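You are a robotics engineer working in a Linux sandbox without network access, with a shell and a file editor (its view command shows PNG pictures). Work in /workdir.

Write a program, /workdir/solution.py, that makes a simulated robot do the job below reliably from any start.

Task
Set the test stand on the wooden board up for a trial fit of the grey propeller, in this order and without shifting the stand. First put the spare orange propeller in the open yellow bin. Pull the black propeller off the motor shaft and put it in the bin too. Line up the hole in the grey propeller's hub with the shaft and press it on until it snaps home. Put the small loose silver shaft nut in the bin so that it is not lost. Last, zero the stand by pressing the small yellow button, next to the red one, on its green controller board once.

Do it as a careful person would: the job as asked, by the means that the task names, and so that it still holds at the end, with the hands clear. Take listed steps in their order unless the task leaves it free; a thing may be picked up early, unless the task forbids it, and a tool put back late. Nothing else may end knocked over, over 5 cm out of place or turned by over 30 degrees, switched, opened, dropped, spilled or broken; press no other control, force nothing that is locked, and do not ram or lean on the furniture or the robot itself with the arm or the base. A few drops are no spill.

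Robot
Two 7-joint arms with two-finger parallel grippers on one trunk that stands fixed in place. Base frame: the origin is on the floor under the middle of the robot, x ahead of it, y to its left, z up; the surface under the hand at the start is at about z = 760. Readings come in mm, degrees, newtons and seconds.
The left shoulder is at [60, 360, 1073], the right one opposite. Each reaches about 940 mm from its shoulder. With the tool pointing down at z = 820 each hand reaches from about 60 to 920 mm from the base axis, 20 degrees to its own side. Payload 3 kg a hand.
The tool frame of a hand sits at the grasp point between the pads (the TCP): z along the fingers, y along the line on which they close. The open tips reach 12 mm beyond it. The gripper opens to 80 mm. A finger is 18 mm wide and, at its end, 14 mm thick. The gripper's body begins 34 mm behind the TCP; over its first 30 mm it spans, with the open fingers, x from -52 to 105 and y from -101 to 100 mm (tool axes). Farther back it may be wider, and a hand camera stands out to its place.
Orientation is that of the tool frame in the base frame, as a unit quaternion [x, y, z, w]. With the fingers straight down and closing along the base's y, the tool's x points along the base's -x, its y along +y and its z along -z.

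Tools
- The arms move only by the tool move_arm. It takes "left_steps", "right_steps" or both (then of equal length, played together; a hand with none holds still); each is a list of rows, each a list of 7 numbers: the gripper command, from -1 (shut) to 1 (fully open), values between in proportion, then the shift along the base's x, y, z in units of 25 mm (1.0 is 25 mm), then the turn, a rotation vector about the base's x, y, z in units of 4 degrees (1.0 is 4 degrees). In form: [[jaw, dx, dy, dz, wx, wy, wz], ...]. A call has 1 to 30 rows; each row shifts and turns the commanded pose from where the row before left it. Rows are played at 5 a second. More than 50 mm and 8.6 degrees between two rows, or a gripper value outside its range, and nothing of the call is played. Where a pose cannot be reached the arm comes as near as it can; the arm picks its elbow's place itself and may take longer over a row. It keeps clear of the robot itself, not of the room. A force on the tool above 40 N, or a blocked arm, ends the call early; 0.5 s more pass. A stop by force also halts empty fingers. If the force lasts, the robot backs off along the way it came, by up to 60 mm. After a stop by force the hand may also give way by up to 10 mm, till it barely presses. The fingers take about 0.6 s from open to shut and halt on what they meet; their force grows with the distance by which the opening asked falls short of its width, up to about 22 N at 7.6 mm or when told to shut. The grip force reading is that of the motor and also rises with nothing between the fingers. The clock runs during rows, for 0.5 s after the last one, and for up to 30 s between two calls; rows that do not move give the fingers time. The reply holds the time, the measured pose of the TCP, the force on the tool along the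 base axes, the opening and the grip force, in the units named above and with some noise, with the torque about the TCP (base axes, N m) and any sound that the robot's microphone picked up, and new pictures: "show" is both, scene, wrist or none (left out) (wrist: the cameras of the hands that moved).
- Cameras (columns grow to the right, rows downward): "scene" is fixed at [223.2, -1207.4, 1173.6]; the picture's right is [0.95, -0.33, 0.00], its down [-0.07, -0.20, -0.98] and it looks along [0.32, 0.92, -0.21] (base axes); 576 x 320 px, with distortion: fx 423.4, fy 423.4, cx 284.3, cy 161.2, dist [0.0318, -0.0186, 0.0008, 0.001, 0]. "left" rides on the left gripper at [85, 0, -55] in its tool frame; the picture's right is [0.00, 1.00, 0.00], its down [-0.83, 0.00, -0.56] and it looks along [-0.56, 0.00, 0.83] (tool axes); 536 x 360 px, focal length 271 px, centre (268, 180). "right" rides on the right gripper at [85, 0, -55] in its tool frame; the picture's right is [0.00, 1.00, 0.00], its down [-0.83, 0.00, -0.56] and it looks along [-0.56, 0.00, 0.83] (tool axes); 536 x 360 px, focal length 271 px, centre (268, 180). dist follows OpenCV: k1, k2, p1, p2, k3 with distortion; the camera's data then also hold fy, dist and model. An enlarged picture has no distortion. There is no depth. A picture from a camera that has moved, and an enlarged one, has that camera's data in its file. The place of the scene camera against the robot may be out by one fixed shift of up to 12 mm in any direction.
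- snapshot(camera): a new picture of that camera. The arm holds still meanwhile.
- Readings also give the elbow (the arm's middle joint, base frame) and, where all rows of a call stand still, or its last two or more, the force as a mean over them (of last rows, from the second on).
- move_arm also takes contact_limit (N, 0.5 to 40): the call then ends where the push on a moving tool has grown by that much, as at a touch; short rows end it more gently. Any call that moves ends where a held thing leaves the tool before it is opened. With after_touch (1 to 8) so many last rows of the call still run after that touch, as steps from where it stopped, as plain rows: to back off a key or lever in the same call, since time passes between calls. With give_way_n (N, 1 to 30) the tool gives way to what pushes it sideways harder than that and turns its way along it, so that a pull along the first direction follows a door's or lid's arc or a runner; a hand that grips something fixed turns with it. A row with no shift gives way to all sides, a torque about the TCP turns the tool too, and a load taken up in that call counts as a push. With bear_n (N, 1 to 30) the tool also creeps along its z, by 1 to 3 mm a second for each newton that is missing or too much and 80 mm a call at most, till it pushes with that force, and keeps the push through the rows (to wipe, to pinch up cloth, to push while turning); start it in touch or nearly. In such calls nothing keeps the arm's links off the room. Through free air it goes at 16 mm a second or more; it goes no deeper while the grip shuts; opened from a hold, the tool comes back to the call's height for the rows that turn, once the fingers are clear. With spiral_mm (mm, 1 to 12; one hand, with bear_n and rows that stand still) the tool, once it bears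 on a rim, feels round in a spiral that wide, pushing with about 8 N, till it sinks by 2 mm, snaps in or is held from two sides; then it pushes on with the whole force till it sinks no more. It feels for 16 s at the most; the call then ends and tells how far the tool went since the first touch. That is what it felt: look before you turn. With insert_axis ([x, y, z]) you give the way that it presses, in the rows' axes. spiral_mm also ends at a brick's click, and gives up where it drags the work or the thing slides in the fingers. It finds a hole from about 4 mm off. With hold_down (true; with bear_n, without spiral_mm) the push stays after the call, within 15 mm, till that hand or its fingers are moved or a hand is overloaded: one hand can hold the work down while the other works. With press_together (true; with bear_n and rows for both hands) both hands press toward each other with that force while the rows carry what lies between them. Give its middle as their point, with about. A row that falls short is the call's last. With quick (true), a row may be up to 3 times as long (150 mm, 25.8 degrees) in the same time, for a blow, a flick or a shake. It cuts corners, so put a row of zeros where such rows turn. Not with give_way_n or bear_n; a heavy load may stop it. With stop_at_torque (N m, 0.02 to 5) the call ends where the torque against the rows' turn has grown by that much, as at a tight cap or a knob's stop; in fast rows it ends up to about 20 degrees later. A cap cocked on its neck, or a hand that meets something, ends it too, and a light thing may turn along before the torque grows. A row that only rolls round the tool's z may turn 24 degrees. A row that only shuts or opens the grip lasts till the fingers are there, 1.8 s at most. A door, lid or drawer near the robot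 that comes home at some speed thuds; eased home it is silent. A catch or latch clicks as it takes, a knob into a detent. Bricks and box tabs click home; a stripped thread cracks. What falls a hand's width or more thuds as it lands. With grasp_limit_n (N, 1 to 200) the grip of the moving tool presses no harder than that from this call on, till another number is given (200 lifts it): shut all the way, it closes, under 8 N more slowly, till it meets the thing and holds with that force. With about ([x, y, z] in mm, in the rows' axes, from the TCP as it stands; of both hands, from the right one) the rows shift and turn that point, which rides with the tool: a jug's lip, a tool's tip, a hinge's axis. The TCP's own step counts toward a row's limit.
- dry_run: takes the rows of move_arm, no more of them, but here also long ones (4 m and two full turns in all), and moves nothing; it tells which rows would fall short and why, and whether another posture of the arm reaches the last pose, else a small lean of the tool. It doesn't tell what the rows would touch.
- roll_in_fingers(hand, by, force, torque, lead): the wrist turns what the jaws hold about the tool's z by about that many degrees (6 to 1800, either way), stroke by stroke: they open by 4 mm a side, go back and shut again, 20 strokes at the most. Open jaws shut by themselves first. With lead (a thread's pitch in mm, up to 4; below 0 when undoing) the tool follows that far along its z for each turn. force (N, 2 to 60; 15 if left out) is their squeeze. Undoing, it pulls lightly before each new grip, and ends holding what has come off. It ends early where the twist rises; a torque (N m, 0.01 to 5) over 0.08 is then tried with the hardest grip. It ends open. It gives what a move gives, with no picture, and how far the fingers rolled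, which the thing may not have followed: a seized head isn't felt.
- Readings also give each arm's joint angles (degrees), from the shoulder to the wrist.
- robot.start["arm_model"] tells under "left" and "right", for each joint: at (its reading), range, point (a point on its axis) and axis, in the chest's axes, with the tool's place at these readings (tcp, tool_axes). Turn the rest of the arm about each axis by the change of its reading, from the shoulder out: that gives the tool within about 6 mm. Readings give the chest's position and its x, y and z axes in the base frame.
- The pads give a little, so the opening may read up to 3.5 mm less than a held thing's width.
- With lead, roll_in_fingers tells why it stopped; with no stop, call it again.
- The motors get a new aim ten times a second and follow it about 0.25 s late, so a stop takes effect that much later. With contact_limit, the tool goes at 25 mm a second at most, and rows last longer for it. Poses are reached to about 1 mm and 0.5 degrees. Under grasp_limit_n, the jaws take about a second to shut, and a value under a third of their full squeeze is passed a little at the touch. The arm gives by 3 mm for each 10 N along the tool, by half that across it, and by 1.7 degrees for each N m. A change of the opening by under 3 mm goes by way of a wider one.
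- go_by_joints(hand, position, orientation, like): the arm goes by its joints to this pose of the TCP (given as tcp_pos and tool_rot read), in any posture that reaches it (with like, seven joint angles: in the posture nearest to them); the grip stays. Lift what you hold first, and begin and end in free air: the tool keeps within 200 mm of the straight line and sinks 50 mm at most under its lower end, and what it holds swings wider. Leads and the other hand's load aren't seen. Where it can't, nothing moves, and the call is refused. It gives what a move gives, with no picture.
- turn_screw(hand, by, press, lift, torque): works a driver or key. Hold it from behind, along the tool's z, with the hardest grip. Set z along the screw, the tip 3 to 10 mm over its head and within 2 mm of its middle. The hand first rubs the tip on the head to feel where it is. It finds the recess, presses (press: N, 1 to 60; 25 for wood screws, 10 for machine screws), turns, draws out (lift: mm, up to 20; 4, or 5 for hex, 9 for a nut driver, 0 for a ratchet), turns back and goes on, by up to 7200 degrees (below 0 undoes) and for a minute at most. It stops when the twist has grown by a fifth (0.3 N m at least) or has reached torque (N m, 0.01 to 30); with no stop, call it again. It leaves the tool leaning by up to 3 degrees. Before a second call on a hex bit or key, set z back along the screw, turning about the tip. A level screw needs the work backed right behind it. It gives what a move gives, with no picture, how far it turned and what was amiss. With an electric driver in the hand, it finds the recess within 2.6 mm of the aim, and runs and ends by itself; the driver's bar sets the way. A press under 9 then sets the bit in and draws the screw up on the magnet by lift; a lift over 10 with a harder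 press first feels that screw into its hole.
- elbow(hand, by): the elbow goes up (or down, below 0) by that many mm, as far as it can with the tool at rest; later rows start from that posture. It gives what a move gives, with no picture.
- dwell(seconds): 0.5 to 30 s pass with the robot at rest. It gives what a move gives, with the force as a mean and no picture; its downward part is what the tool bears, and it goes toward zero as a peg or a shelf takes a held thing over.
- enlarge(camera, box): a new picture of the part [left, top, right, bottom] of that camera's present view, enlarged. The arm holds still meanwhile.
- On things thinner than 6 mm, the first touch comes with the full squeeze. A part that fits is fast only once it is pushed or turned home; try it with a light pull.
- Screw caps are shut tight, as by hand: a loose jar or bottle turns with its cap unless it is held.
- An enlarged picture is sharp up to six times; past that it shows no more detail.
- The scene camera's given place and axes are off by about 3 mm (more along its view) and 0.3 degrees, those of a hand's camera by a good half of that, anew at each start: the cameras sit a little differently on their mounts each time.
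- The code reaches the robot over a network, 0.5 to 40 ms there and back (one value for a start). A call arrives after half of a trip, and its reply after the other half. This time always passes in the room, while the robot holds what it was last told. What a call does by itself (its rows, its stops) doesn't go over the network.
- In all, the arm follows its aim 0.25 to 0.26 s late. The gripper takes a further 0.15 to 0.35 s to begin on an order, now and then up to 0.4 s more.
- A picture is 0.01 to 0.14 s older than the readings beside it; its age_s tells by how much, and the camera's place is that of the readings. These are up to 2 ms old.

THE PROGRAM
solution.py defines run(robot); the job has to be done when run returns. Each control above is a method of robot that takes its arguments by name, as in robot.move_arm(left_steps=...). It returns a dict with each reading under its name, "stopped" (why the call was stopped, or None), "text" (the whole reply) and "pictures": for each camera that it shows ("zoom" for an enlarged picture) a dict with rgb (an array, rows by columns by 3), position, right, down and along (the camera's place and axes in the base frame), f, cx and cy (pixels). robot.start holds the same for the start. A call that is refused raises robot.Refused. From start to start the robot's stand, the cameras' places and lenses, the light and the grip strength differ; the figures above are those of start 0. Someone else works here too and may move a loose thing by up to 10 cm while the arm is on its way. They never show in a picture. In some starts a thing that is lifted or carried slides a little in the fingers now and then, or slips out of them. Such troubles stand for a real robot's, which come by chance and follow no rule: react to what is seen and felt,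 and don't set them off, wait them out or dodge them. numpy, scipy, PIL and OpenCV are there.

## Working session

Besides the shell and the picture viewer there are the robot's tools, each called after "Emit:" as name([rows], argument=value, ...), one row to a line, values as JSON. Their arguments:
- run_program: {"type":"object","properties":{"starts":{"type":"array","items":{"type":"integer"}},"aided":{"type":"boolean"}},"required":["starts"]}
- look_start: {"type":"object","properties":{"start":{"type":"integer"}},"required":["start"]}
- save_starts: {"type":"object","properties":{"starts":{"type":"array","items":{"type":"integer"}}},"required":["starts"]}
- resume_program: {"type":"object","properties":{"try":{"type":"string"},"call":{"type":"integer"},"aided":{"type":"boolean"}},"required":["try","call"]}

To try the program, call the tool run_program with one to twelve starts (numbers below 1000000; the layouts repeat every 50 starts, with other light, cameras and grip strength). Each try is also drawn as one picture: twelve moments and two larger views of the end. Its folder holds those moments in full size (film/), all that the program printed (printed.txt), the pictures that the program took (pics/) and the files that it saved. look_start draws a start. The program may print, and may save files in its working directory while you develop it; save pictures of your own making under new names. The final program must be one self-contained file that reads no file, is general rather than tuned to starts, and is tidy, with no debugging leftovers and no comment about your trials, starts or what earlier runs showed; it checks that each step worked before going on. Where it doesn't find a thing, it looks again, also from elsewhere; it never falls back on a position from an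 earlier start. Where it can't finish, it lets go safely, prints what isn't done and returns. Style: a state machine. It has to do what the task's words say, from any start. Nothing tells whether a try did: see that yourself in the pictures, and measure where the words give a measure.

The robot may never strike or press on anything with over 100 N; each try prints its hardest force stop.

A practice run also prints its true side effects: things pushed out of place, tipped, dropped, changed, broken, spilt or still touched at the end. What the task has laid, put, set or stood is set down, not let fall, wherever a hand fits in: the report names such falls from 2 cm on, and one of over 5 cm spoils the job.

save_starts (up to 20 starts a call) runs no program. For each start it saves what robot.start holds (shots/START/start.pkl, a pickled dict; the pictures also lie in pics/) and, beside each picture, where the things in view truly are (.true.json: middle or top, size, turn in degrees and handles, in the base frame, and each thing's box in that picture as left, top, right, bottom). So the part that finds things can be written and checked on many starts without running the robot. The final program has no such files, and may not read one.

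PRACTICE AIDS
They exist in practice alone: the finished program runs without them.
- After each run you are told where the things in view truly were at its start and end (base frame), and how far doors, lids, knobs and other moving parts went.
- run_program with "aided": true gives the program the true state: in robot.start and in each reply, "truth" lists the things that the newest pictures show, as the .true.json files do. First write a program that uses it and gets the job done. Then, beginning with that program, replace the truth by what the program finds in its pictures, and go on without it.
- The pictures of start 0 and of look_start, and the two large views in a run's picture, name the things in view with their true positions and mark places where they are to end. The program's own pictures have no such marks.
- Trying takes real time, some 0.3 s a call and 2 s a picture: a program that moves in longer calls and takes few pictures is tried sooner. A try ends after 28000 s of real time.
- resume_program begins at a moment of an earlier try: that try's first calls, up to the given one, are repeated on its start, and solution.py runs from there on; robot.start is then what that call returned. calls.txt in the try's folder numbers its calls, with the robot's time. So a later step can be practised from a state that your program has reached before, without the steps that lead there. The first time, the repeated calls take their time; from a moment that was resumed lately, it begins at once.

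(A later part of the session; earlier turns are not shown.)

Emit:
run_program(starts=[0,4], aided=true)

```text
start 0: the program ran to its end; ended at 70 s after 47 calls; force stops 0; side effects: prop grey is still touched; picture: runs/012_start0/film.png
truly, at the start (base frame, mm): orange propeller middle [550.0, -270.0, 765.0], turned -90.0 degrees; parts bin middle [550.0, 180.0, 822.0], turned -90.0 degrees; motor bell middle [827.0, -113.0, 874.0], turned to 0.0 degrees (shut 0.0, open 360.0); black propeller middle [811.0, -97.0, 874.0], turned -134.0 degrees; spinner nut middle [643.0, -170.0, 765.0], turned -90.0 degrees; grey propeller middle [580.0, -50.0, 765.0], turned 0.0 degrees; pliers middle [785.0, 217.0, 768.0], turned -8.0 degrees; marker pen middle [460.0, -450.0, 769.0], turned -90.0 degrees
truly, at the end (base frame, mm): orange propeller middle [550.0, -270.0, 765.0], turned -90.0 degrees; parts bin middle [550.0, 180.0, 822.0], turned -90.0 degrees; motor bell middle [827.0, -113.0, 875.0], turned to -2.7 degrees (shut 0.0, open 360.0); spinner nut middle [643.0, -170.0, 765.0], turned -90.0 degrees; grey propeller middle [811.0, -97.0, 875.0], turned 46.0 degrees; thrust stand middle [917.0, -165.0, 825.0], turned -90.0 degrees; taped harness middle [931.0, -89.0, 794.0]; sleeved power module middle [924.0, -38.0, 773.0], turned 160.0 degrees; big battery middle [830.0, -230.0, 781.0], turned 148.0 degrees; jumper wire middle [961.0, -152.0, 824.0]; controller board middle [905.0, -197.0, 784.0], turned -29.0 degrees; jumper wire middle [968.0, -149.0, 819.0]; jumper wire middle [974.0, -147.0, 830.0]; jumper wire middle [966.0, -145.0, 796.0]; jumper wire middle [969.0, -190.0, 832.0]; jumper wire middle [984.0, -169.0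, 831.0]
truly, parts that move: motor bell turns from 0 (shut) to 360 (open) degrees: 0 at the start, -2.8 to 0 on the way, -2.7 at the end
 much as was asked; the commanded pose now lies on the row's line, as far along as the tool got
fine 2 [580.21 -50.   776.  ] [-0.11  0.2  -0.2 ] [-0.59  0.1  -0.3 ]
go left [579.6 -49.9 775.7] err [0.6 0.1 0.1] 0.14 F [1.2, -0.6, 0.7] w 13.2 22.1 J [27 64 10 61 10 85 30] stop  
go left [580.2 -50.  975.7] err [ 1.  -3.3 -0.5] 0.14 F [0.2, 0.1, -0.1] w 13.2 22.0 J [ 26  49  11  58  11 102  35] stop  
{'name': 'grey propeller', 'centre': [581.0, -53.0, 964.0], 'size': [203.0, 19.0, 9.0], 'yaw': 0.0, 'tilt': 0, 'foot_top_z': [960.0, 969.0]} (array([581.2, -53.3, 975.2]), array([[-0.82, -0.  , -0.57],
       [ 0.  ,  1.  , -0.  ],
       [ 0.57, -0.  , -0.82]]))
go left [766.3 -53.6 994.1] err [-1.1  1.6 -0.7] 0.27 F [0.9, -0.3, 0.1] w 13.2 22.2 J [ -8  52  48  85  57  19 -56] stop  
go left [773.5 -60.6 874.1] err [-3.8 -0.2 -0.6] 0.3 F [0.2, 0.1, -0.3] w 13.2 21.9 J [ -5  67  49  78  57  17 -67] stop  
fine 1 [787.88 -74.47 874.15] [0.22 0.07 0.05] [ 2.18 -0.07  0.35]
go right [ 667.  -246.1  980.9] err [ 1.4 -2.1 -2.3] 0.28 F [-0.1, 0.4, 0.1] w 80.0 0.0 J [ 12  11  -2 126  58  24 -86] stop  
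{'name': 'grey propeller', 'centre': [796.0, -82.0, 874.0], 'size': [203.0, 19.0, 9.0], 'yaw': 46.0, 'tilt': 90, 'foot_top_z': [797.0, 951.0]}
near 55.1 [17.94 -0.83 -0.73] [-0.2  0.1  0.8] 13.2 
spiral 66.6 [-0.75  0.03 -0.46] [-1.8  0.5  0.3] 13.2 the left tool went since the first touch: [11.3, -10.6, 1.0] | heard: snap | stopped in row 5 (left hand): it sank and bears again, or is held from tw
the left tool went since the first touch: [11.3, -10.6, 1.0] | heard: snap | stopped in row 5 (left hand): it sank and bears again, or is held from two sides; the commanded pose is now the measured one
{'name': 'grey propeller', 'centre': [810.0, -97.0, 874.0], 'size': [203.0, 19.0, 9.0], 'yaw': 46.0, 'tilt': 90, 'foot_top_z': [796.0, 953.0]} {'name': 'motor bell', 'centre': [827.0, -113.0, 874.0], 'moves': 'turns', 'axis': [-0.72, 0.69, 0.0], 'pivot': [841.0, -126.0, 874.0], 'now': -2.8, 'shut_open': [0.0, 360.0]}
0 67.8 [-0.75  0.03 -0.46] [ 0.1  0.6 -0.4] 13.2 
1 68.9 [-0.82  0.08 -0.41] [ 3.3 -1.7 -0.3] 13.2 
2 70.1 [-0.96  0.18 -0.32] [ 7.3 -0.6 -0.1] 13.2 
{'name': 'grey propeller', 'centre': [811.0, -97.0, 875.0], 'size': [203.0, 19.0, 9.0], 'yaw': 46.0, 'tilt': 90, 'foot_top_z': [796.0, 953.0]} {'name': 'motor bell', 'centre': [827.0, -113.0, 875.0], 'moves': 'turns', 'axis': [-0.72, 0.69, 0.0], 'pivot': [841.0, -126.0, 874.0], 'now': -2.7, 'shut_open': [0.0, 360.0]}

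start 4: the program ran to its end; ended at 87 s after 69 calls; force stops 0; side effects: prop grey is still touched; black propeller was let fall 3 cm into its place; picture: runs/012_start4/film.png
truly, at the start (base frame, mm): orange propeller middle [550.0, -270.0, 765.0], turned -90.0 degrees; parts bin middle [550.0, 180.0, 822.0], turned -90.0 degrees; motor bell middle [827.0, -113.0, 874.0], turned to 0.0 degrees (shut 0.0, open 360.0); black propeller middle [811.0, -97.0, 874.0], turned -134.0 degrees; spinner nut middle [643.0, -170.0, 765.0], turned -90.0 degrees; marker pen middle [460.0, -450.0, 769.0], turned -90.0 degrees
truly, at the end (base frame, mm): orange propeller middle [550.0, -270.0, 765.0], turned -90.0 degrees; parts bin middle [550.0, 180.0, 822.0], turned -90.0 degrees; motor bell middle [827.0, -113.0, 874.0], turned to -3.9 degrees (shut 0.0, open 360.0); black propeller middle [552.0, 428.0, 765.0], turned -142.0 degrees; spinner nut middle [643.0, -170.0, 765.0], turned -90.0 degrees; grey propeller middle [800.0, -86.0, 875.0], turned 46.0 degrees; motor wire middle [930.0, -72.0, 796.0]; motor wire middle [930.0, -68.0, 792.0]; taped harness middle [931.0, -89.0, 794.0]; motor wire middle [933.0, -76.0, 796.0]; thrust stand middle [917.0, -165.0, 825.0], turned -90.0 degrees; sleeved power module middle [924.0, -38.0, 773.0], turned 161.0 degrees; big battery middle [830.0, -230.0, 781.0], turned 148.0 degrees; jumper wire middle [961.0, -152.0, 824.0]; controller board middle [905.0, -197.0, 784.0], turned -29.0 degrees; jumper wire middle [968.0, -149.0, 819.0]
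truly, parts that move: motor bell turns from 0 (shut) to 360 (open) degrees: 0 at the start, -3.9 to 0 on the way, -3.9 at the end
es on the row's line, as far along as th
(0, -0.7) 65.4 [14.53  0.05 -0.3 ] [-0.2 -0.3 -0. ] 13.5 stopped in row 6 (left hand): the force on the tool changed by as much as was asked; the commanded pose now lies on the row's line, as far along as th
(-0.7, -0.7) 68.0 [14.89 -0.02 -1.34] [ 0.4 -0.2  0.2] 13.5 stopped in row 6 (left hand): the force on the tool changed by as much as was asked; the commanded pose now lies on the row's line, as far along as th
(-1.4, 0) 70.5 [14.97 -1.8  -0.  ] [-0.4  0.1  1.3] 13.5 stopped in row 5 (left hand): the force on the tool changed by as much as was asked; the commanded pose now lies on the row's line, as far along as th
(-1.4, 0.7) 73.3 [14.8  -0.89  1.29] [ 0.5 -0.3  0.2] 13.5 stopped in row 7 (left hand): the force on the tool changed by as much as was asked; the commanded pose now lies on the row's line, as far along as th
(-1.4, -0.7) 75.9 [14.98 -2.35 -0.25] [-0.3 -0.8  0.2] 13.5 stopped in row 5 (left hand): the force on the tool changed by as much as was asked; the commanded pose now lies on the row's line, as far along as th
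(0.7, 0) 78.6 [14.87  0.69 -0.24] [0.3 0.2 0.4] 13.5 stopped in row 6 (left hand): the force on the tool changed by as much as was asked; the commanded pose now lies on the row's line, as far along as th
(0.7, 0.7) 81.2 [14.92  1.14  0.61] [ 0.9 -0.2 -0.4] 13.5 stopped in row 6 (left hand): the force on the tool changed by as much as was asked; the commanded pose now lies on the row's line, as far along as th
(0.7, -0.7) 83.9 [14.81  0.58 -1.04] [-0.2 -0.5 -0.8] 13.5 stopped in row 6 (left hand): the force on the tool changed by as much as was asked; the commanded pose now lies on the row's line, as far along as th
{'name': 'grey propeller', 'centre': [799.0, -86.0, 875.0], 'size': [203.0, 19.0, 9.0], 'yaw': 46.0, 'tilt': 90, 'foot_top_z': [798.0, 952.0]} {'name': 'motor bell', 'centre': [827.0, -113.0, 874.0], 'moves': 'turns', 'axis': [-0.72, 0.69, 0.0], 'pivot': [841.0, -126.0, 874.0], 'now': -0.7, 'shut_open': [0.0, 360.0]}
0 85.1 [14.81  0.51 -0.97] [ 0.2 -0.4  0.1] 13.5 
1 86.2 [14.74  0.49 -0.85] [ 4.8  0.7 -0.2] 13.5 
2 87.3 [14.66  0.67 -0.53] [ 8.1  0.1 -1.1] 13.5 
{'name': 'grey propeller', 'centre': [800.0, -86.0, 875.0], 'size': [203.0, 19.0, 9.0], 'yaw': 46.0, 'tilt': 90, 'foot_top_z': [798.0, 952.0]} {'name': 'motor bell', 'centre': [827.0, -113.0, 874.0], 'moves': 'turns', 'axis': [-0.72, 0.69, 0.0], 'pivot': [841.0, -126.0, 874.0], 'now': -3.9, 'shut_open': [0.0, 360.0]}
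```

```bash
cd /workdir; ls; ls dev runs shots | head -100; cat dev/lib0.py; cat dev/e8.py
```

```text
dev
pics
runs
shots
solution.py
start0
dev:
binopt.py
e1.py
e2.py
e3.py
e4.py
e5.py
e6.py
e7.py
e8.py
geo.py
lib0.py
m.png
m1.png
m2.png
mont.py
o1.txt
o2.txt
tab.py

runs:
002_start1
004_start0
005_start0
006_start0
007_start0
008_start0
009_start0
010_start0
011_start0
012_start0
012_start4

shots:
0
1
10
11
12
13
14
15
16
17
18
19
2
20
21
22
23
24
25
26
27
28
29
3
30
31
32
33
34
35
36
37
38
39
4
5
6
7
8
9
import numpy as np, cv2, math, pickle, os
from scipy.spatial.transform import Rotation as Rot
np.set_printoptions(precision=2,suppress=True,linewidth=200)
DOWN = np.array([[-1.,0,0],[0,1,0],[0,0,-1]])
UP=np.array([0,0,1.])
def unit(v):
    v=np.asarray(v,float); return v/np.linalg.norm(v)
def rot(axis,deg): return Rot.from_rotvec(unit(axis)*math.radians(deg)).as_matrix()
def frame(z,x):
    z=unit(z); x=np.asarray(x,float); x=unit(x-z*(np.dot(x,z))); return np.column_stack([x,np.cross(z,x),z])
CAM_P=np.array([85.,0,-55]); CAM_A=unit([-0.562,0,0.8272])
class H:
    def __init__(s,robot):
        s.r=robot; s.last=robot.start; s.jaw={h:(1. if robot.start[h+'_finger_force']<5 and robot.start[h+'_gripper_width']>78 else -1. if robot.start[h+'_finger_force']>5 else robot.start[h+'_gripper_width']/40-1) for h in('left','right')}; s.n=0
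        s.cmd={h:s.pose(h) for h in('left','right')}
    def pose(s,h):
        return np.array(s.last[h+'_tcp_pos'],float), Rot.from_quat(s.last[h+'_tool_rot']).as_matrix()
    def upd(s,r):
        if 'left_tcp_pos' in r: s.last=r
        return r
    def go(s,h,p=None,R=None,jaw=None,step=40,astep=7,hold=0,quiet=False,**k):
        p0,R0=s.cmd[h]
        p=p0 if p is None else np.asarray(p,float); R=R0 if R is None else R
        if jaw is not None: s.jaw[h]=jaw
        d=p-p0; w=np.degrees(Rot.from_matrix(R@R0.T).as_rotvec())
        n=max(1,int(math.ceil(max(np.linalg.norm(d)/step,np.linalg.norm(w)/astep))))
        rows=[[s.jaw[h],*(d/n/25),*(w/n/4)]]*n+[[s.jaw[h],0,0,0,0,0,0]]*hold
        rows=[[float(x) for x in r] for r in rows]
        while rows:
            r=s.upd(s.r.move_arm(**{h+'_steps':rows[:30]},**k)); rows=rows[30:]
            if r['stopped']: break
        q,Q=s.pose(h)
        s.cmd[h]=(q,Q) if (r['stopped'] or 'out of reach' in r['text']) else (p,R)
        if not quiet: print('go',h,np.round(p,1),'err',np.round(q-p,1),round(np.degrees(Rot.from_matrix(Q@R.T).magnitude()),2),'F',r[h+'_contact_force'],'w',r[h+'_gripper_width'],r[h+'_finger_force'],'J',np.round(r[h+'_joint angles']).astype(int),'stop',r['stopped'] or '', s.extra(r))
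        return r
    def extra(s,r):
        return ' | '.join(l for l in r['text'].split('\n') if not l.startswith(('left_','right_','chest','t:')) and 'joints allow' not in l)
    def shot(s,cam,name,box=None):
        r=s.r.snapshot(camera=cam) if box is None else s.r.enlarge(camera=cam,box=[int(b) for b in box])
        s.upd(r)
        pic=r['pictures'][cam if box is None else 'zoom']
        if cam!='scene': s.seen=True
        pickle.dump(dict(pic,read={k:v for k,v in s.last.items() if k!='pictures'}),open(name+'.pkl','wb'))
        cv2.imwrite(name+'.png',pic['rgb'][:,:,::-1])
        return pic
    def look(s,h,target,dist,R):
        cam=np.asarray(target,float)-dist*(R@CAM_A)
        return s.go(h,cam-R@CAM_P,R,hold=1)
def proj(pic,P):
    d=np.asarray(P,float)-pic['position']
    z=d@pic['along']
    return np.stack([pic['cx']+pic['f']*(d@pic['right'])/z,pic['cy']+pic['f']*(d@pic['down'])/z],-1)
def zoom(h,cam,name,P,mag):
    if cam=='scene': pic=h.r.start['pictures']['scene']; W_,H_=576,320
    else:
        p,R=h.pose(cam); W_,H_=536,360
        pic=dict(position=p+R@CAM_P,right=R[:,1],along=R@CAM_A,down=np.cross(R@CAM_A,R[:,1]),f=270.8,cx=268,cy=180)
    u,v=proj(pic,P); w=W_/mag; hh=H_/mag
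    u=min(max(u,w/2),W_-w/2); v=min(max(v,hh/2),H_-hh/2)
    return h.shot(cam,name,[u-w/2,v-hh/2,u+w/2,v+hh/2])
def truth(r,name):
    for t in r.get('truth',[]):
        if t['name']==name: return t
C=np.array([811.3,-97.3,874.]); a=np.array([math.cos(math.radians(136)),math.sin(math.radians(136)),0]); n=np.array([a[1],-a[0],0])
b=n*math.cos(math.radians(44))+np.array([0,0,1])*math.sin(math.radians(44))
th=math.radians(35)
RS=frame(-a*math.cos(th)-b*math.sin(th),-b)
G=np.array([-6.25,0,9.3])
def fine(h,hand,p,R=None,tol=.5,n=5,**k):
    h.go(hand,p,R,hold=1,quiet=True,**k)
    for i in range(n):
        e=p-h.pose(hand)[0]
        if np.linalg.norm(e)<tol: break
        h.go(hand,h.cmd[hand][0]+e*(1 if np.linalg.norm(e)>1.5 else .5),quiet=True)
    print('fine',i,p,h.pose(hand)[0]-p,h.cmd[hand][0]-p)
def run(robot):
    h=H(robot)
    R=RS
    P=C+1.5*a-R@G
    h.go('left',[600,200,1100],rot([0,0,1],-44)@DOWN,jaw=-0.2)
    h.go('left',P+50*a+[0,0,80],R)
    h.go('left',P+40*a,R,hold=2)
    h.go('left',P+10*a,R,step=8)
    fine(h,'left',P,R,step=5)
    h.go('left',jaw=-1,hold=4)
    zoom(h,'left','k2z',C,4)
    h.go('left',h.cmd['left'][0]+a*30,step=3,hold=1)
    h.go('left',P+a*50+[0,0,150])
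    R=rot([0,0,1],0)@rot([0,1,0],35)@DOWN
    h.go('left',[560,420,1000],R,hold=1)
    h.go('left',[560,420,790],R,hold=1)
    h.go('left',[560,420,770],R,step=2,contact_limit=3)
    h.go('left',jaw=-0.2,hold=3)
    h.go('left',[560,420,1000],R)
    Pg=np.array([580,-50,764.5])-R@G
    h.go('left',Pg+[0,0,220],R)
    fine(h,'left',Pg+[0,0,12],R)
    h.go('left',h.cmd['left'][0]+[0,0,-16],R,step=2,contact_limit=3)
    fine(h,'left',np.array([Pg[0],Pg[1],h.pose('left')[0][2]+.9]),R)
    h.go('left',jaw=-1,hold=4)
    zoom(h,'left','g1z',h.pose('left')[0],4)
    h.go('left',Pg+[0,0,200],R,hold=1)
    zoom(h,'left','g2z',h.pose('left')[0],4); h.shot('left','g2')
    print(truth(h.last,'grey propeller'),h.pose('left'))
    h.go('left',P+50*a+[0,0,120],RS)
    h.go('left',P+40*a,RS,hold=1)
    fine(h,'left',P+20*a,RS,step=8)
    zoom(h,'left','i0z',h.pose('left')[0],4)
    h.look('right',[811,-97,860],330,rot([0,0,1],46)@rot([0,1,0],-35)@DOWN)
    zoom(h,'right','i0r',C+8*a,6)
    print(truth(h.last,'grey propeller'))

    M=np.column_stack([a,b,RS[:,1]])
    def st(tag):
        r=h.last
        print(tag,r['t'],np.round((h.pose('left')[0]-P)@M,2),np.round(np.array(r['left_contact_force'])@M,1),r['left_gripper_width'],h.extra(r)[:150])
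    if abs(robot.start['left_tcp_pos'][0]-621.6)<1:
        h.go('left',P+17*a,RS,hold=1,quiet=True); st('near')
        r=h.upd(robot.move_arm(left_steps=[[-1,0,0,0,0,0,0]]*5,bear_n=4,spiral_mm=2,insert_axis=[float(x) for x in -a]))
        st('spiral'); print(h.extra(r))
        h.cmd['left']=h.pose('left')
    else:
        inside=False
        for db,dy in [(0,0),(-.7,0),(-.7,.7),(0,.7),(0,-.7),(-.7,-.7),(-1.4,0),(-1.4,.7),(-1.4,-.7),(.7,0),(.7,.7),(.7,-.7)]:
            Q=P+db*b+dy*RS[:,1]
            h.go('left',Q+17*a,RS,hold=1,quiet=True)
            h.go('left',Q+12*a,RS,step=.7,contact_limit=2,quiet=True); st((db,dy))
            if (h.pose('left')[0]-P)@a<13: break
    zoom(h,'left','i1z',h.pose('left')[0],4)
    zoom(h,'right','i1r',C+8*a,6)
    print(truth(h.last,'grey propeller'),truth(h.last,'motor bell'))
    for i in range(24):
        h.go('left',h.cmd['left'][0]-.8*a,hold=2,quiet=True); st(i)
        if np.array(h.last['left_contact_force'])@a>6.5: break
    zoom(h,'right','i2r',C+8*a,6)
    print(truth(h.last,'grey propeller'),truth(h.last,'motor bell'))
```

```bash
cd /workdir; cat dev/geo.py dev/mont.py dev/binopt.py; cat dev/e7.py
```

```text
import numpy as np, pickle, cv2
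from scipy.spatial.transform import Rotation as Rot
np.set_printoptions(precision=2,suppress=True,linewidth=200)
def load(f): return pickle.load(open(f,'rb'))
def ray(p,u,v):
    d=p['along']+p['right']*(u-p['cx'])/p['f']+p['down']*(v-p['cy'])/p['f']
    return np.array(p['position']),d/np.linalg.norm(d)
def tri(obs):
    A=np.zeros((3,3));b=np.zeros(3);R=[ray(*o) for o in obs]
    for o,d in R:
        M=np.eye(3)-np.outer(d,d);A+=M;b+=M@o
    X=np.linalg.solve(A,b)
    return X,np.array([np.linalg.norm(np.cross(X-o,d)) for o,d in R])
def onplane(p,u,v,P,n=(0,0,1)):
    o,d=ray(p,u,v); n=np.array(n,float)
    return o+d*((np.array(P)-o)@n)/(d@n)
def proj(pic,P):
    d=np.asarray(P,float)-pic['position']; z=d@pic['along']
    return np.stack([pic['cx']+pic['f']*(d@pic['right'])/z,pic['cy']+pic['f']*(d@pic['down'])/z],-1)
def ortho(p,O,ex,ey,w,h,res):
    xs=(np.arange(int(w/res))*res-w/2); ys=(np.arange(int(h/res))*res-h/2)
    P=np.array(O,float)+xs[None,:,None]*np.array(ex,float)+ys[:,None,None]*np.array(ey,float)
    uv=proj(p,P).astype(np.float32)
    return cv2.remap(p['rgb'],uv[...,0],uv[...,1],cv2.INTER_CUBIC)
import sys
from PIL import Image, ImageDraw
def mont(files,cols=3,scale=1.0,out='/workdir/dev/m.png'):
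    ims=[Image.open(f).convert('RGB') for f in files]
    ims=[m.resize((int(m.width*scale),int(m.height*scale)),Image.LANCZOS) for m in ims]
    w=max(m.width for m in ims); h=max(m.height for m in ims)
    W=Image.new('RGB',(w*min(cols,len(ims)),h*((len(ims)+cols-1)//cols)))
    d=ImageDraw.Draw(W)
    for i,m in enumerate(ims):
        W.paste(m,((i%cols)*w,(i//cols)*h)); d.text(((i%cols)*w+3,(i//cols)*h+3),files[i][-32:],fill=(0,255,0))
    W.save(out); print([m.size for m in ims][:3],W.size)
if __name__=='__main__':
    mont(sys.argv[3:],int(sys.argv[1]),float(sys.argv[2]))
import numpy as np, sys, math
from scipy.spatial.transform import Rotation as Rot
from scipy.optimize import minimize
np.set_printoptions(precision=1,suppress=True,linewidth=200)
def seg(a,b,d=5):
    a=np.array(a,float);b=np.array(b,float);n=max(2,int(np.linalg.norm(b-a)/d)+1)
    return a+(b-a)*np.linspace(0,1,n)[:,None]
def hexa(lo,hi,d=5):
    # lo, hi: lists of 4 corners
    P=[]
    for i in range(4):
        P+=[seg(lo[i],lo[(i+1)%4],d),seg(hi[i],hi[(i+1)%4],d),seg(lo[i],hi[i],d)]
    return np.vstack(P)
def rect(x0,x1,y0,y1,z): return [(x0,y0,z),(x1,y0,z),(x1,y1,z),(x0,y1,z)]
def hand(w):
    P=[]
    for s in(1,-1):
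        P.append(hexa(rect(-9,9,s*w/2,s*(w/2+13.5),12),rect(-9,9,s*w/2,s*(w/2+13.5),-6)))
        P.append(hexa(rect(-9,9,s*(w/2+7),s*(w/2+13.5),-6),rect(-10.5,10.5,s*(w/2+10),s*(w/2+24),-23)))
        P.append(hexa(rect(-10.5,10.5,s*(w/2+10),s*(w/2+24),-23),rect(-10.5,10.5,s*(w/2+10),s*(w/2+24),-34)))
    P.append(hexa(rect(-16,16,-100,100,-34),rect(-22,22,-103,101,-100),3))
    for sx in(1,-1):
        P.append(seg((sx*20,0,-36),(sx*32,0,-95)))
    P.append(hexa(rect(-52,-28,-18,18,-44),rect(-52,-28,-18,18,-81),4))
    c=[(107.4,-68.7),(89.4,-48.4),(70.9,-62.7),(87.7,-82.4)]
    P.append(hexa([(x,-14,z) for x,z in c],[(x,14,z) for x,z in c],3))
    P.append(hexa(rect(74,78,-5,5,-63),rect(22,26,-5,5,-84),3))
    for a in np.arange(0,360,15):
        P.append(seg((45*math.cos(math.radians(a)),45*math.sin(math.radians(a)),-107),(45*math.cos(math.radians(a)),45*math.sin(math.radians(a)),-220),4))
    P.append(hexa(rect(-22,22,-90,90,-112),rect(-22,22,-90,90,-145),4))
    return np.vstack(P)
# bin frame: s along (front -117.5 .. back 117.5), t across, z up from table
BOX=[((-117.5,117.5),(70.5,76),(0,125)),((-117.5,117.5),(-76,-70.5),(0,125)),((113,117.5),(-76,76),(0,125)),((-117.5,-112),(-76,76),(0,70)),
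     ((-117.5,-112),(61,76),(0,125)),((-117.5,-112),(-76,-61),(0,125)),((104,117.5),(-76,76),(105,117)),((-900,900),(-900,900),(-100,3))]
BC=np.array([[(a+b)/2 for a,b in B] for B in BOX]);BH=np.array([[(b-a)/2 for a,b in B] for B in BOX])
def sdf(P):
    q=np.abs(P[:,None,:]-BC)-BH
    return (np.linalg.norm(np.maximum(q,0),axis=2)+np.minimum(q.max(2),0))
def prop(L,r,th,side):
    d=np.array([math.cos(math.radians(th)),0,math.sin(math.radians(th))])*side
    n=np.array([-math.sin(math.radians(th)),0,math.cos(math.radians(th))])
    g=np.array([-3*np.sign(th)*min(1,abs(th)/20),0,8.])
    c=g+d*r
    s=np.linspace(-L/2,L/2,41); wid=9*np.sqrt(np.clip(1-(2*s/L)**8,0,1))
    P=np.vstack([c+s[:,None]*d+wid[:,None]*np.array([0,k,0])+n*2*j for k in(-1,1) for j in(-1,1)])
    return P,c
def solve(kind,L,r,clear,seed,side=1,N=60):
    rng=np.random.default_rng(seed); H=hand(24); out=[]
    def parts(x):
        R=Rot.from_rotvec(x[3:6]/100).as_matrix()@R0
        if kind=='nut': O=np.array([[0,0,7.]]); c=O[0]
        else: O,c=prop(L,r,x[6],side)
        return R,H@R.T+x[:3],O@R.T+x[:3],R@c+x[:3]
    def cons(x):
        R,h,o,c=parts(x); s=sdf(h).min(0)-clear; so=sdf(o); so=so.min(0)-np.array([clear]*7+[0])
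        return np.concatenate([s,so,[68-np.abs(o[:,1]).max()+30*(o[:,2].max()>130),112-abs(c[0]),65-abs(c[1])]])
    for k in range(N):
        R0=Rot.from_euler('z',rng.uniform(0,360),degrees=True).as_matrix()@Rot.from_rotvec(rng.normal(0,.3,3)).as_matrix()@np.diag([-1,1,-1])
        x=np.array([rng.uniform(-80,80),rng.uniform(-30,30),150,0,0,0,rng.uniform(-30,30)])
        # small trust steps so that thin walls are not jumped
        for it in range(40):
            b=[(v-5,v+5) for v in x[:3]]+[(v-4,v+4) for v in x[3:6]]+[(max(-33,x[6]-4),min(33,x[6]+4))]
            res=minimize(lambda x:parts(x)[3][2],x,method='SLSQP',bounds=b,constraints=[{'type':'ineq','fun':cons}],options={'maxiter':5})
            if np.abs(res.x-x).max()<.05: break
            x=res.x
        if cons(x).min()>-.5:
            R,h,o,c=parts(x); out.append((c[2],x[:3],R,x[6],o[:,2].min(),o[:,2].max()))
    out.sort(key=lambda t:t[0])
    for o in out[:6]:
        R=o[2]; print(kind,L,r,'com h %.1f'%o[0],'tcp',o[1],'x',(R[:,0]*100),'y',R[:,1]*100,'z',R[:,2]*100,'th %.0f lo %.0f hi %.0f'%o[3:],flush=True)
if __name__=='__main__':
    a=sys.argv
    solve(a[1],float(a[2]),float(a[3]),float(a[4]),0,int(a[5]),int(a[6]))
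C=np.array([811.3,-97.3,874.]); a=np.array([math.cos(math.radians(136)),math.sin(math.radians(136)),0]); n=np.array([a[1],-a[0],0])
b=n*math.cos(math.radians(44))+np.array([0,0,1])*math.sin(math.radians(44))
th=math.radians(35)
RS=frame(-a*math.cos(th)-b*math.sin(th),-b)
G=np.array([-6.25,0,9.3])
def fine(h,hand,p,R=None,tol=.5,n=5,**k):
    h.go(hand,p,R,hold=1,quiet=True,**k)
    for i in range(n):
        e=p-h.pose(hand)[0]
        if np.linalg.norm(e)<tol: break
        h.go(hand,h.cmd[hand][0]+e*(1 if np.linalg.norm(e)>1.5 else .5),quiet=True)
    print('fine',i,p,h.pose(hand)[0]-p,h.cmd[hand][0]-p)
def run(robot):
    h=H(robot)
    R=RS
    P=C+1.5*a-R@G
    h.go('left',[600,200,1100],rot([0,0,1],-44)@DOWN,jaw=-0.2)
    h.go('left',P+50*a+[0,0,80],R)
    h.go('left',P+40*a,R,hold=2)
    zoom(h,'left','k0z',C,4)
    h.go('left',P+10*a,R,step=8)
    fine(h,'left',P,R,step=5)
    zoom(h,'left','k1z',C,4)
    h.go('left',jaw=-1,hold=4)
    zoom(h,'left','k2z',C,4)
    h.go('left',h.cmd['left'][0]+a*30,step=3,hold=1)
    h.go('left',P+a*50+[0,0,150])
    R=rot([0,0,1],0)@rot([0,1,0],35)@DOWN
    h.go('left',[560,350,1000],R,hold=1)
    h.go('left',[560,350,790],R,hold=1)
    h.go('left',[560,350,770],R,step=2,contact_limit=3)
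    h.go('left',jaw=-0.2,hold=3)
    h.go('left',[560,350,1000],R)
    h.go('left',P+50*a+[0,0,120],RS)
    h.go('left',P+40*a,RS,hold=2)
    zoom(h,'left','s0z',C,4)
    h.go('left',P+50*a+[0,0,120],RS)
    Pg=np.array([580,-50,764.5])-R@G
    h.go('left',Pg+[0,0,150],R,hold=1)
    fine(h,'left',Pg+[0,0,12],R)
    zoom(h,'left','g0z',[580,-50,764.5],4)
    h.go('left',h.cmd['left'][0]+[0,0,-16],R,step=2,contact_limit=3)
    fine(h,'left',np.array([Pg[0],Pg[1],h.pose('left')[0][2]+.9]),R)
    h.go('left',jaw=-1,hold=4)
    zoom(h,'left','g1z',h.pose('left')[0],4)
    h.go('left',Pg+[0,0,200],R,hold=1)
    zoom(h,'left','g2z',h.pose('left')[0],4); h.shot('left','g2')
    print(truth(h.last,'grey propeller'),h.pose('left'))
    h.go('left',P+50*a+[0,0,120],RS)
    h.go('left',P+40*a,RS,hold=1)
    fine(h,'left',P+20*a,RS,step=8)
    zoom(h,'left','i0z',h.pose('left')[0],4)
    h.look('right',[811,-97,860],330,rot([0,0,1],46)@rot([0,1,0],-35)@DOWN)
    zoom(h,'right','i0r',C+8*a,6)
    print(truth(h.last,'grey propeller'))
    for i in range(14):
        h.go('left',h.cmd['left'][0]-1.6*a,hold=2,quiet=True); r=h.last
        print(i,np.round((h.pose('left')[0]-P)@np.column_stack([a,b,RS[:,1]]),2),np.round(np.array(r['left_contact_force'])@np.column_stack([a,b,RS[:,1]]),1),r['left_gripper_width'],h.extra(r))
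        if np.array(r['left_contact_force'])@a>8: break
    zoom(h,'left','i1z',h.pose('left')[0],4)
    zoom(h,'right','i1r',C+8*a,6)
    print(truth(h.last,'grey propeller'),truth(h.last,'motor bell'))
```

View /workdir/start0/pics/000_scene.png

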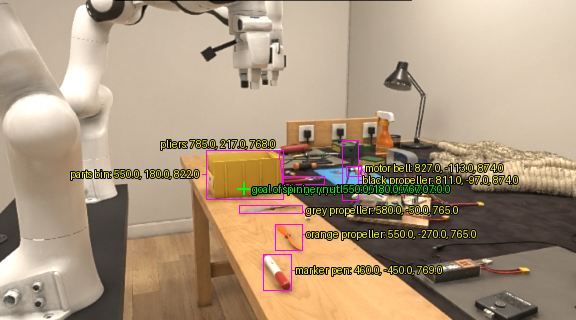

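```bash
cd /workdir; ls runs/004_start0 runs/005_start0 runs/006_start0 runs/007_start0 runs/012_start0; cat dev/tab.py; python3 dev/tab.py | head -60
```

```text
runs/004_start0:
bin.pkl
bin.png
calls.txt
film
film.png
front.pkl
front.png
front_z2.pkl
front_z2.png
front_z6.pkl
front_z6.png
grey.pkl
grey.png
nut.pkl
nut.png
orange.pkl
orange.png
parts.pkl
parts.png
pics
printed.txt
solution.py
top.pkl
top.png
top_z2.pkl
top_z2.png
top_z5.pkl
top_z5.png

runs/005_start0:
b0.pkl
b0.png
b0z.pkl
b0z.png
b1.pkl
b1.png
b1z.pkl
b1z.png
b2.pkl
b2.png
b2z.pkl
b2z.png
bin1.pkl
bin1.png
bin2.pkl
bin2.png
calls.txt
closed.pkl
closed.png
closedz.pkl
closedz.png
film
film.png
hand_front.pkl
hand_front.png
hand_frontz.pkl
hand_frontz.png
hand_frontz6.pkl
hand_frontz6.png
hand_frontz6o.pkl
hand_frontz6o.png
hand_side.pkl
hand_side.png
hand_sidez.pkl
hand_sidez.png
hand_sidez6.pkl
hand_sidez6.png
pics
printed.txt
side.pkl
side.png
sidez.pkl
sidez.png
sidez6.pkl
sidez6.png
solution.py

runs/006_start0:
calls.txt
film
film.png
k0.pkl
k0.png
k0z.pkl
k0z.png
k1.pkl
k1.png
k1r.pkl
k1r.png
k1s.pkl
k1s.png
k1z.pkl
k1z.png
k2r.pkl
k2r.png
k2z.pkl
k2z.png
k3r.pkl
k3r.png
k3z.pkl
k3z.png
k4r.pkl
k4r.png
k4z.pkl
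k4z.png
o0.pkl
o0.png
o1.pkl
o1.png
o1z.pkl
o1z.png
o2.pkl
o2.png
o3.pkl
o3.png
o4.pkl
o4.png
pics
printed.txt
solution.py

runs/007_start0:
binA.pkl
binA.png
binB.pkl
binB.png
binC.pkl
binC.png
calls.txt
film
film.png
o1z.pkl
o1z.png
o2.pkl
o2.png
o2b.pkl
o2b.png
o3.pkl
o3.png
o4.pkl
o4.png
pics
printed.txt
s0.pkl
s0.png
solution.py

runs/012_start0:
calls.txt
film
film.png
g1z.pkl
g1z.png
g2.pkl
g2.png
g2z.pkl
g2z.png
i0r.pkl
i0r.png
i0z.pkl
i0z.png
i1r.pkl
i1r.png
i1z.pkl
i1z.png
i2r.pkl
i2r.png
k2z.pkl
k2z.png
pics
printed.txt
solution.py
import json,glob,pickle
for s in range(40):
    T={}
    for c in ['scene','left','right']:
        for t in json.load(open(f'shots/{s}/pics/000_{c}.true.json'))['things']:
            T[t['name']]=t
    st=pickle.load(open(f'shots/{s}/start.pkl','rb'))
    print(s,'L',st['left_tcp_pos'],'R',st['right_tcp_pos'],'cam',st['pictures']['scene']['position'], st['pictures']['left']['f'])
    for n in sorted(T):
        t=T[n]
        print('    ',n,t['centre'],t.get('size'),t.get('yaw'),t.get('tilt'),t.get('axis',''),t.get('foot_top_z',''), t.get('now',''))
0 L [621.6, 105.7, 1133.6] R [470.1, -229.2, 1138.1] cam [  223.2 -1207.4  1173.6] 270.8
     black propeller [811.0, -97.0, 874.0] [159.0, 154.0, 9.0] -134.0 90  [798.0, 951.0] 
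     grey propeller [580.0, -50.0, 765.0] [203.0, 19.0, 9.0] 0.0 0  [760.0, 769.0] 
     marker pen [460.0, -450.0, 769.0] [135.0, 20.0, 18.0] -90.0 0  [760.0, 778.0] 
     motor bell [827.0, -113.0, 874.0] None None None [-0.72, 0.69, 0.0]  0.0
     orange propeller [550.0, -270.0, 765.0] [178.0, 21.0, 10.0] -90.0 0  [760.0, 770.0] 
     parts bin [550.0, 180.0, 822.0] [150.0, 235.0, 125.0] -90.0 0  [760.0, 885.0] 
     pliers [785.0, 217.0, 768.0] [173.0, 40.0, 16.0] -8.0 1  [758.0, 777.0] 
     spinner nut [643.0, -170.0, 765.0] [10.0, 10.0, 13.0] -90.0 90  [760.0, 770.0] 
1 L [558.7, 190.1, 1132.7] R [498.4, -216.6, 1167.6] cam [ 346.4 -807.  1290.2] 270.8
     black propeller [711.0, -47.0, 874.0] [159.0, 154.0, 9.0] -134.0 90  [798.0, 951.0] 
     grey propeller [480.0, 0.0, 765.0] [203.0, 19.0, 9.0] 0.0 0  [760.0, 769.0] 
     motor bell [727.0, -63.0, 874.0] None None None [-0.72, 0.69, 0.0]  0.0
     orange propeller [450.0, -220.0, 765.0] [178.0, 21.0, 10.0] -90.0 0  [760.0, 770.0] 
     parts bin [450.0, 230.0, 822.0] [150.0, 235.0, 125.0] -90.0 0  [760.0, 885.0] 
     pliers [685.0, 267.0, 768.0] [173.0, 40.0, 16.0] -8.0 1  [758.0, 777.0] 
     plug adapter [681.0, 396.0, 764.0] [51.0, 16.0, 8.0] -75.0 0  [760.0, 768.0] 
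     spinner nut [543.0, -120.0, 765.0] [10.0, 10.0, 13.0] -90.0 90  [760.0, 770.0] 
2 L [512.1, 84.0, 1185.3] R [548.3, -273.3, 1115.8] cam [1365.7 -185.4 1317.3] 270.8
     4 mm hex key [680.0, -465.0, 762.0] [76.0, 29.0, 4.0] -70.0 0  [760.0, 764.0] 
     big battery [780.0, -230.0, 781.0] [129.0, 42.0, 24.0] 148.0 0  [769.0, 793.0] 
     black propeller [761.0, -97.0, 874.0] [159.0, 154.0, 9.0] -134.0 90  [798.0, 951.0] 
     grey propeller [530.0, -50.0, 765.0] [203.0, 19.0, 9.0] 0.0 0  [760.0, 769.0] 
     marker pen [410.0, -450.0, 769.0] [135.0, 20.0, 18.0] -90.0 0  [760.0, 778.0] 
     motor bell [777.0, -113.0, 874.0] None None None [-0.72, 0.69, 0.0]  0.0
     orange propeller [500.0, -270.0, 765.0] [178.0, 21.0, 10.0] -90.0 0  [760.0, 770.0] 
     parts bin [500.0, 180.0, 822.0] [150.0, 235.0, 125.0] -90.0 0  [760.0, 885.0] 
     spinner nut [593.0, -170.0, 765.0] [10.0, 10.0, 13.0] -90.0 90  [760.0, 770.0] 
3 L [526.5, 210.1, 1194.4] R [532.2, -287.6, 1153.3] cam [ 524.4 -864.1 1120.4] 270.8
     4 mm hex key [680.0, -415.0, 762.0] [76.0, 29.0, 4.0] -70.0 0  [760.0, 764.0] 
     black propeller [761.0, -47.0, 874.0] [159.0, 154.0, 9.0] -134.0 90  [798.0, 951.0] 
     marker pen [410.0, -400.0, 769.0] [135.0, 20.0, 18.0] -90.0 0  [760.0, 778.0] 
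     motor bell [777.0, -63.0, 874.0] None None None [-0.72, 0.69, 0.0]  0.0
     orange propeller [500.0, -220.0, 765.0] [178.0, 21.0, 10.0] -90.0 0  [760.0, 770.0] 
     parts bin [500.0, 230.0, 822.0] [150.0, 235.0, 125.0] -90.0 0  [760.0, 885.0] 
     spinner nut [593.0, -120.0, 765.0] [10.0, 10.0, 13.0] -90.0 90  [760.0, 770.0] 
4 L [576.4, 126.5, 1193.3] R [446.6, -326.1, 1170.1] cam [1436.5 -115.1 1279.4] 270.8
     black propeller [811.0, -97.0, 874.0] [159.0, 154.0, 9.0] -134.0 90  [798.0, 951.0] 
     marker pen [460.0, -450.0, 769.0] [135.0, 20.0, 18.0] -90.0 0  [760.0, 778.0] 
     motor bell [827.0, -113.0, 874.0] None None None [-0.72, 0.69, 0.0]  0.0
     orange propeller [550.0, -270.0, 765.0] [178.0, 21.0, 10.0] -90.0 0  [760.0, 770.0] 
     parts bin [550.0, 180.0, 822.0] [150.0, 235.0, 125.0] -90.0 0  [760.0, 885.0] 
     spinner nut [643.0, -170.0, 765.0] [10.0, 10.0, 13.0] -90.0 90  [760.0, 770.0] 
5 L [501.8, 179.9, 1174.2] R [508.5, -218.4, 1162.2] cam [1253.9  319.8 1305.7] 270.8
     big battery [730.0, -180.0, 781.0] [129.0, 42.0, 24.0] 148.0 0  [769.0, 793.0] 
     black propeller [711.0, -47.0, 874.0] [159.0, 154.0, 9.0] -134.0 90  [798.0, 951.0] 
     grey propeller [480.0, 0.0, 765.0] [203.0, 19.0, 9.0] 0.0 0  [760.0, 769.0] 
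     motor bell [727.0, -63.0, 874.0] None None None [-0.72, 0.69, 0.0]  0.0
     orange propeller [450.0, -220.0, 765.0] [178.0, 21.0, 10.0] -90.0 0  [760.0, 770.0] 
     parts bin [450.0, 230.0, 822.0] [150.0, 235.0, 125.0] -90.0 0  [760.0, 885.0] 
     pliers [685.0, 267.0, 768.0] [173.0, 40.0, 16.0] -8.0 1  [758.0, 777.0] 
     spinner nut [543.0, -120.0, 765.0] [10.0, 10.0, 13.0] -90.0 90  [760.0, 770.0] 
6 L [544.7, 164.9, 1165.9] R [547.1, -335.6, 1105.6] cam [ 376.5 -904.6 1131.2] 270.8
     4 mm hex key [680.0, -465.0, 762.0] [76.0, 29.0, 4.0] -70.0 0  [760.0, 764.0] 
     big battery [780.0, -230.0, 781.0] [129.0, 42.0, 24.0] 148.0 0  [769.0, 793.0] 
     black propeller [761.0, -97.0, 874.0] [159.0, 154.0, 9.0] -134.0 90  [798.0, 951.0] 
     grey propeller [530.0, -50.0, 765.0] [203.0, 19.0, 9.0] 0.0 0  [760.0, 769.0] 
     logger's USB plug [807.0, -449.0, 764.0] [11.0, 8.0, 27.0] 96.0 90  [760.0, 768.0] 
     marker pen [410.0, -450.0, 769.0] [135.0, 20.0, 18.0] -90.0 0  [760.0, 778.0] 
     motor bell [777.0, -113.0, 874.0] None None None [-0.72, 0.69, 0.0]  0.0Traceback (most recent call last):
  File "/workdir/dev/tab.py", line 11, in <module>
    print('    ',n,t['centre'],t.get('size'),t.get('yaw'),t.get('tilt'),t.get('axis',''),t.get('foot_top_z',''), t.get('now',''))
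    ~~~~~^^^^^^^^^^^^^^^^^^^^^^^^^^^^^^^^^^^^^^^^^^^^^^^^^^^^^^^^^^^^^^^^^^^^^^^^^^^^^^^^^^^^^^^^^^^^^^^^^^^^^^^^^^^^^^^^^^^^^^^^
BrokenPipeError: [Errno 32] Broken pipe
```

```bash
cd /workdir; python3 dev/mont.py 3 1.0 $(ls runs/004_start0/*.png | head -12)
```

```text
[(536, 360), (1280, 1000), (536, 360)] (3840, 4000)
```

```bash
cd /workdir/runs/004_start0; python3 ../../dev/mont.py 3 1.0 top.png top_z2.png top_z5.png front.png front_z2.png front_z6.png parts.png nut.png grey.png orange.png bin.png ../007_start0/binA.png
```

```text
[(536, 360), (536, 360), (536, 360)] (1608, 1440)
```

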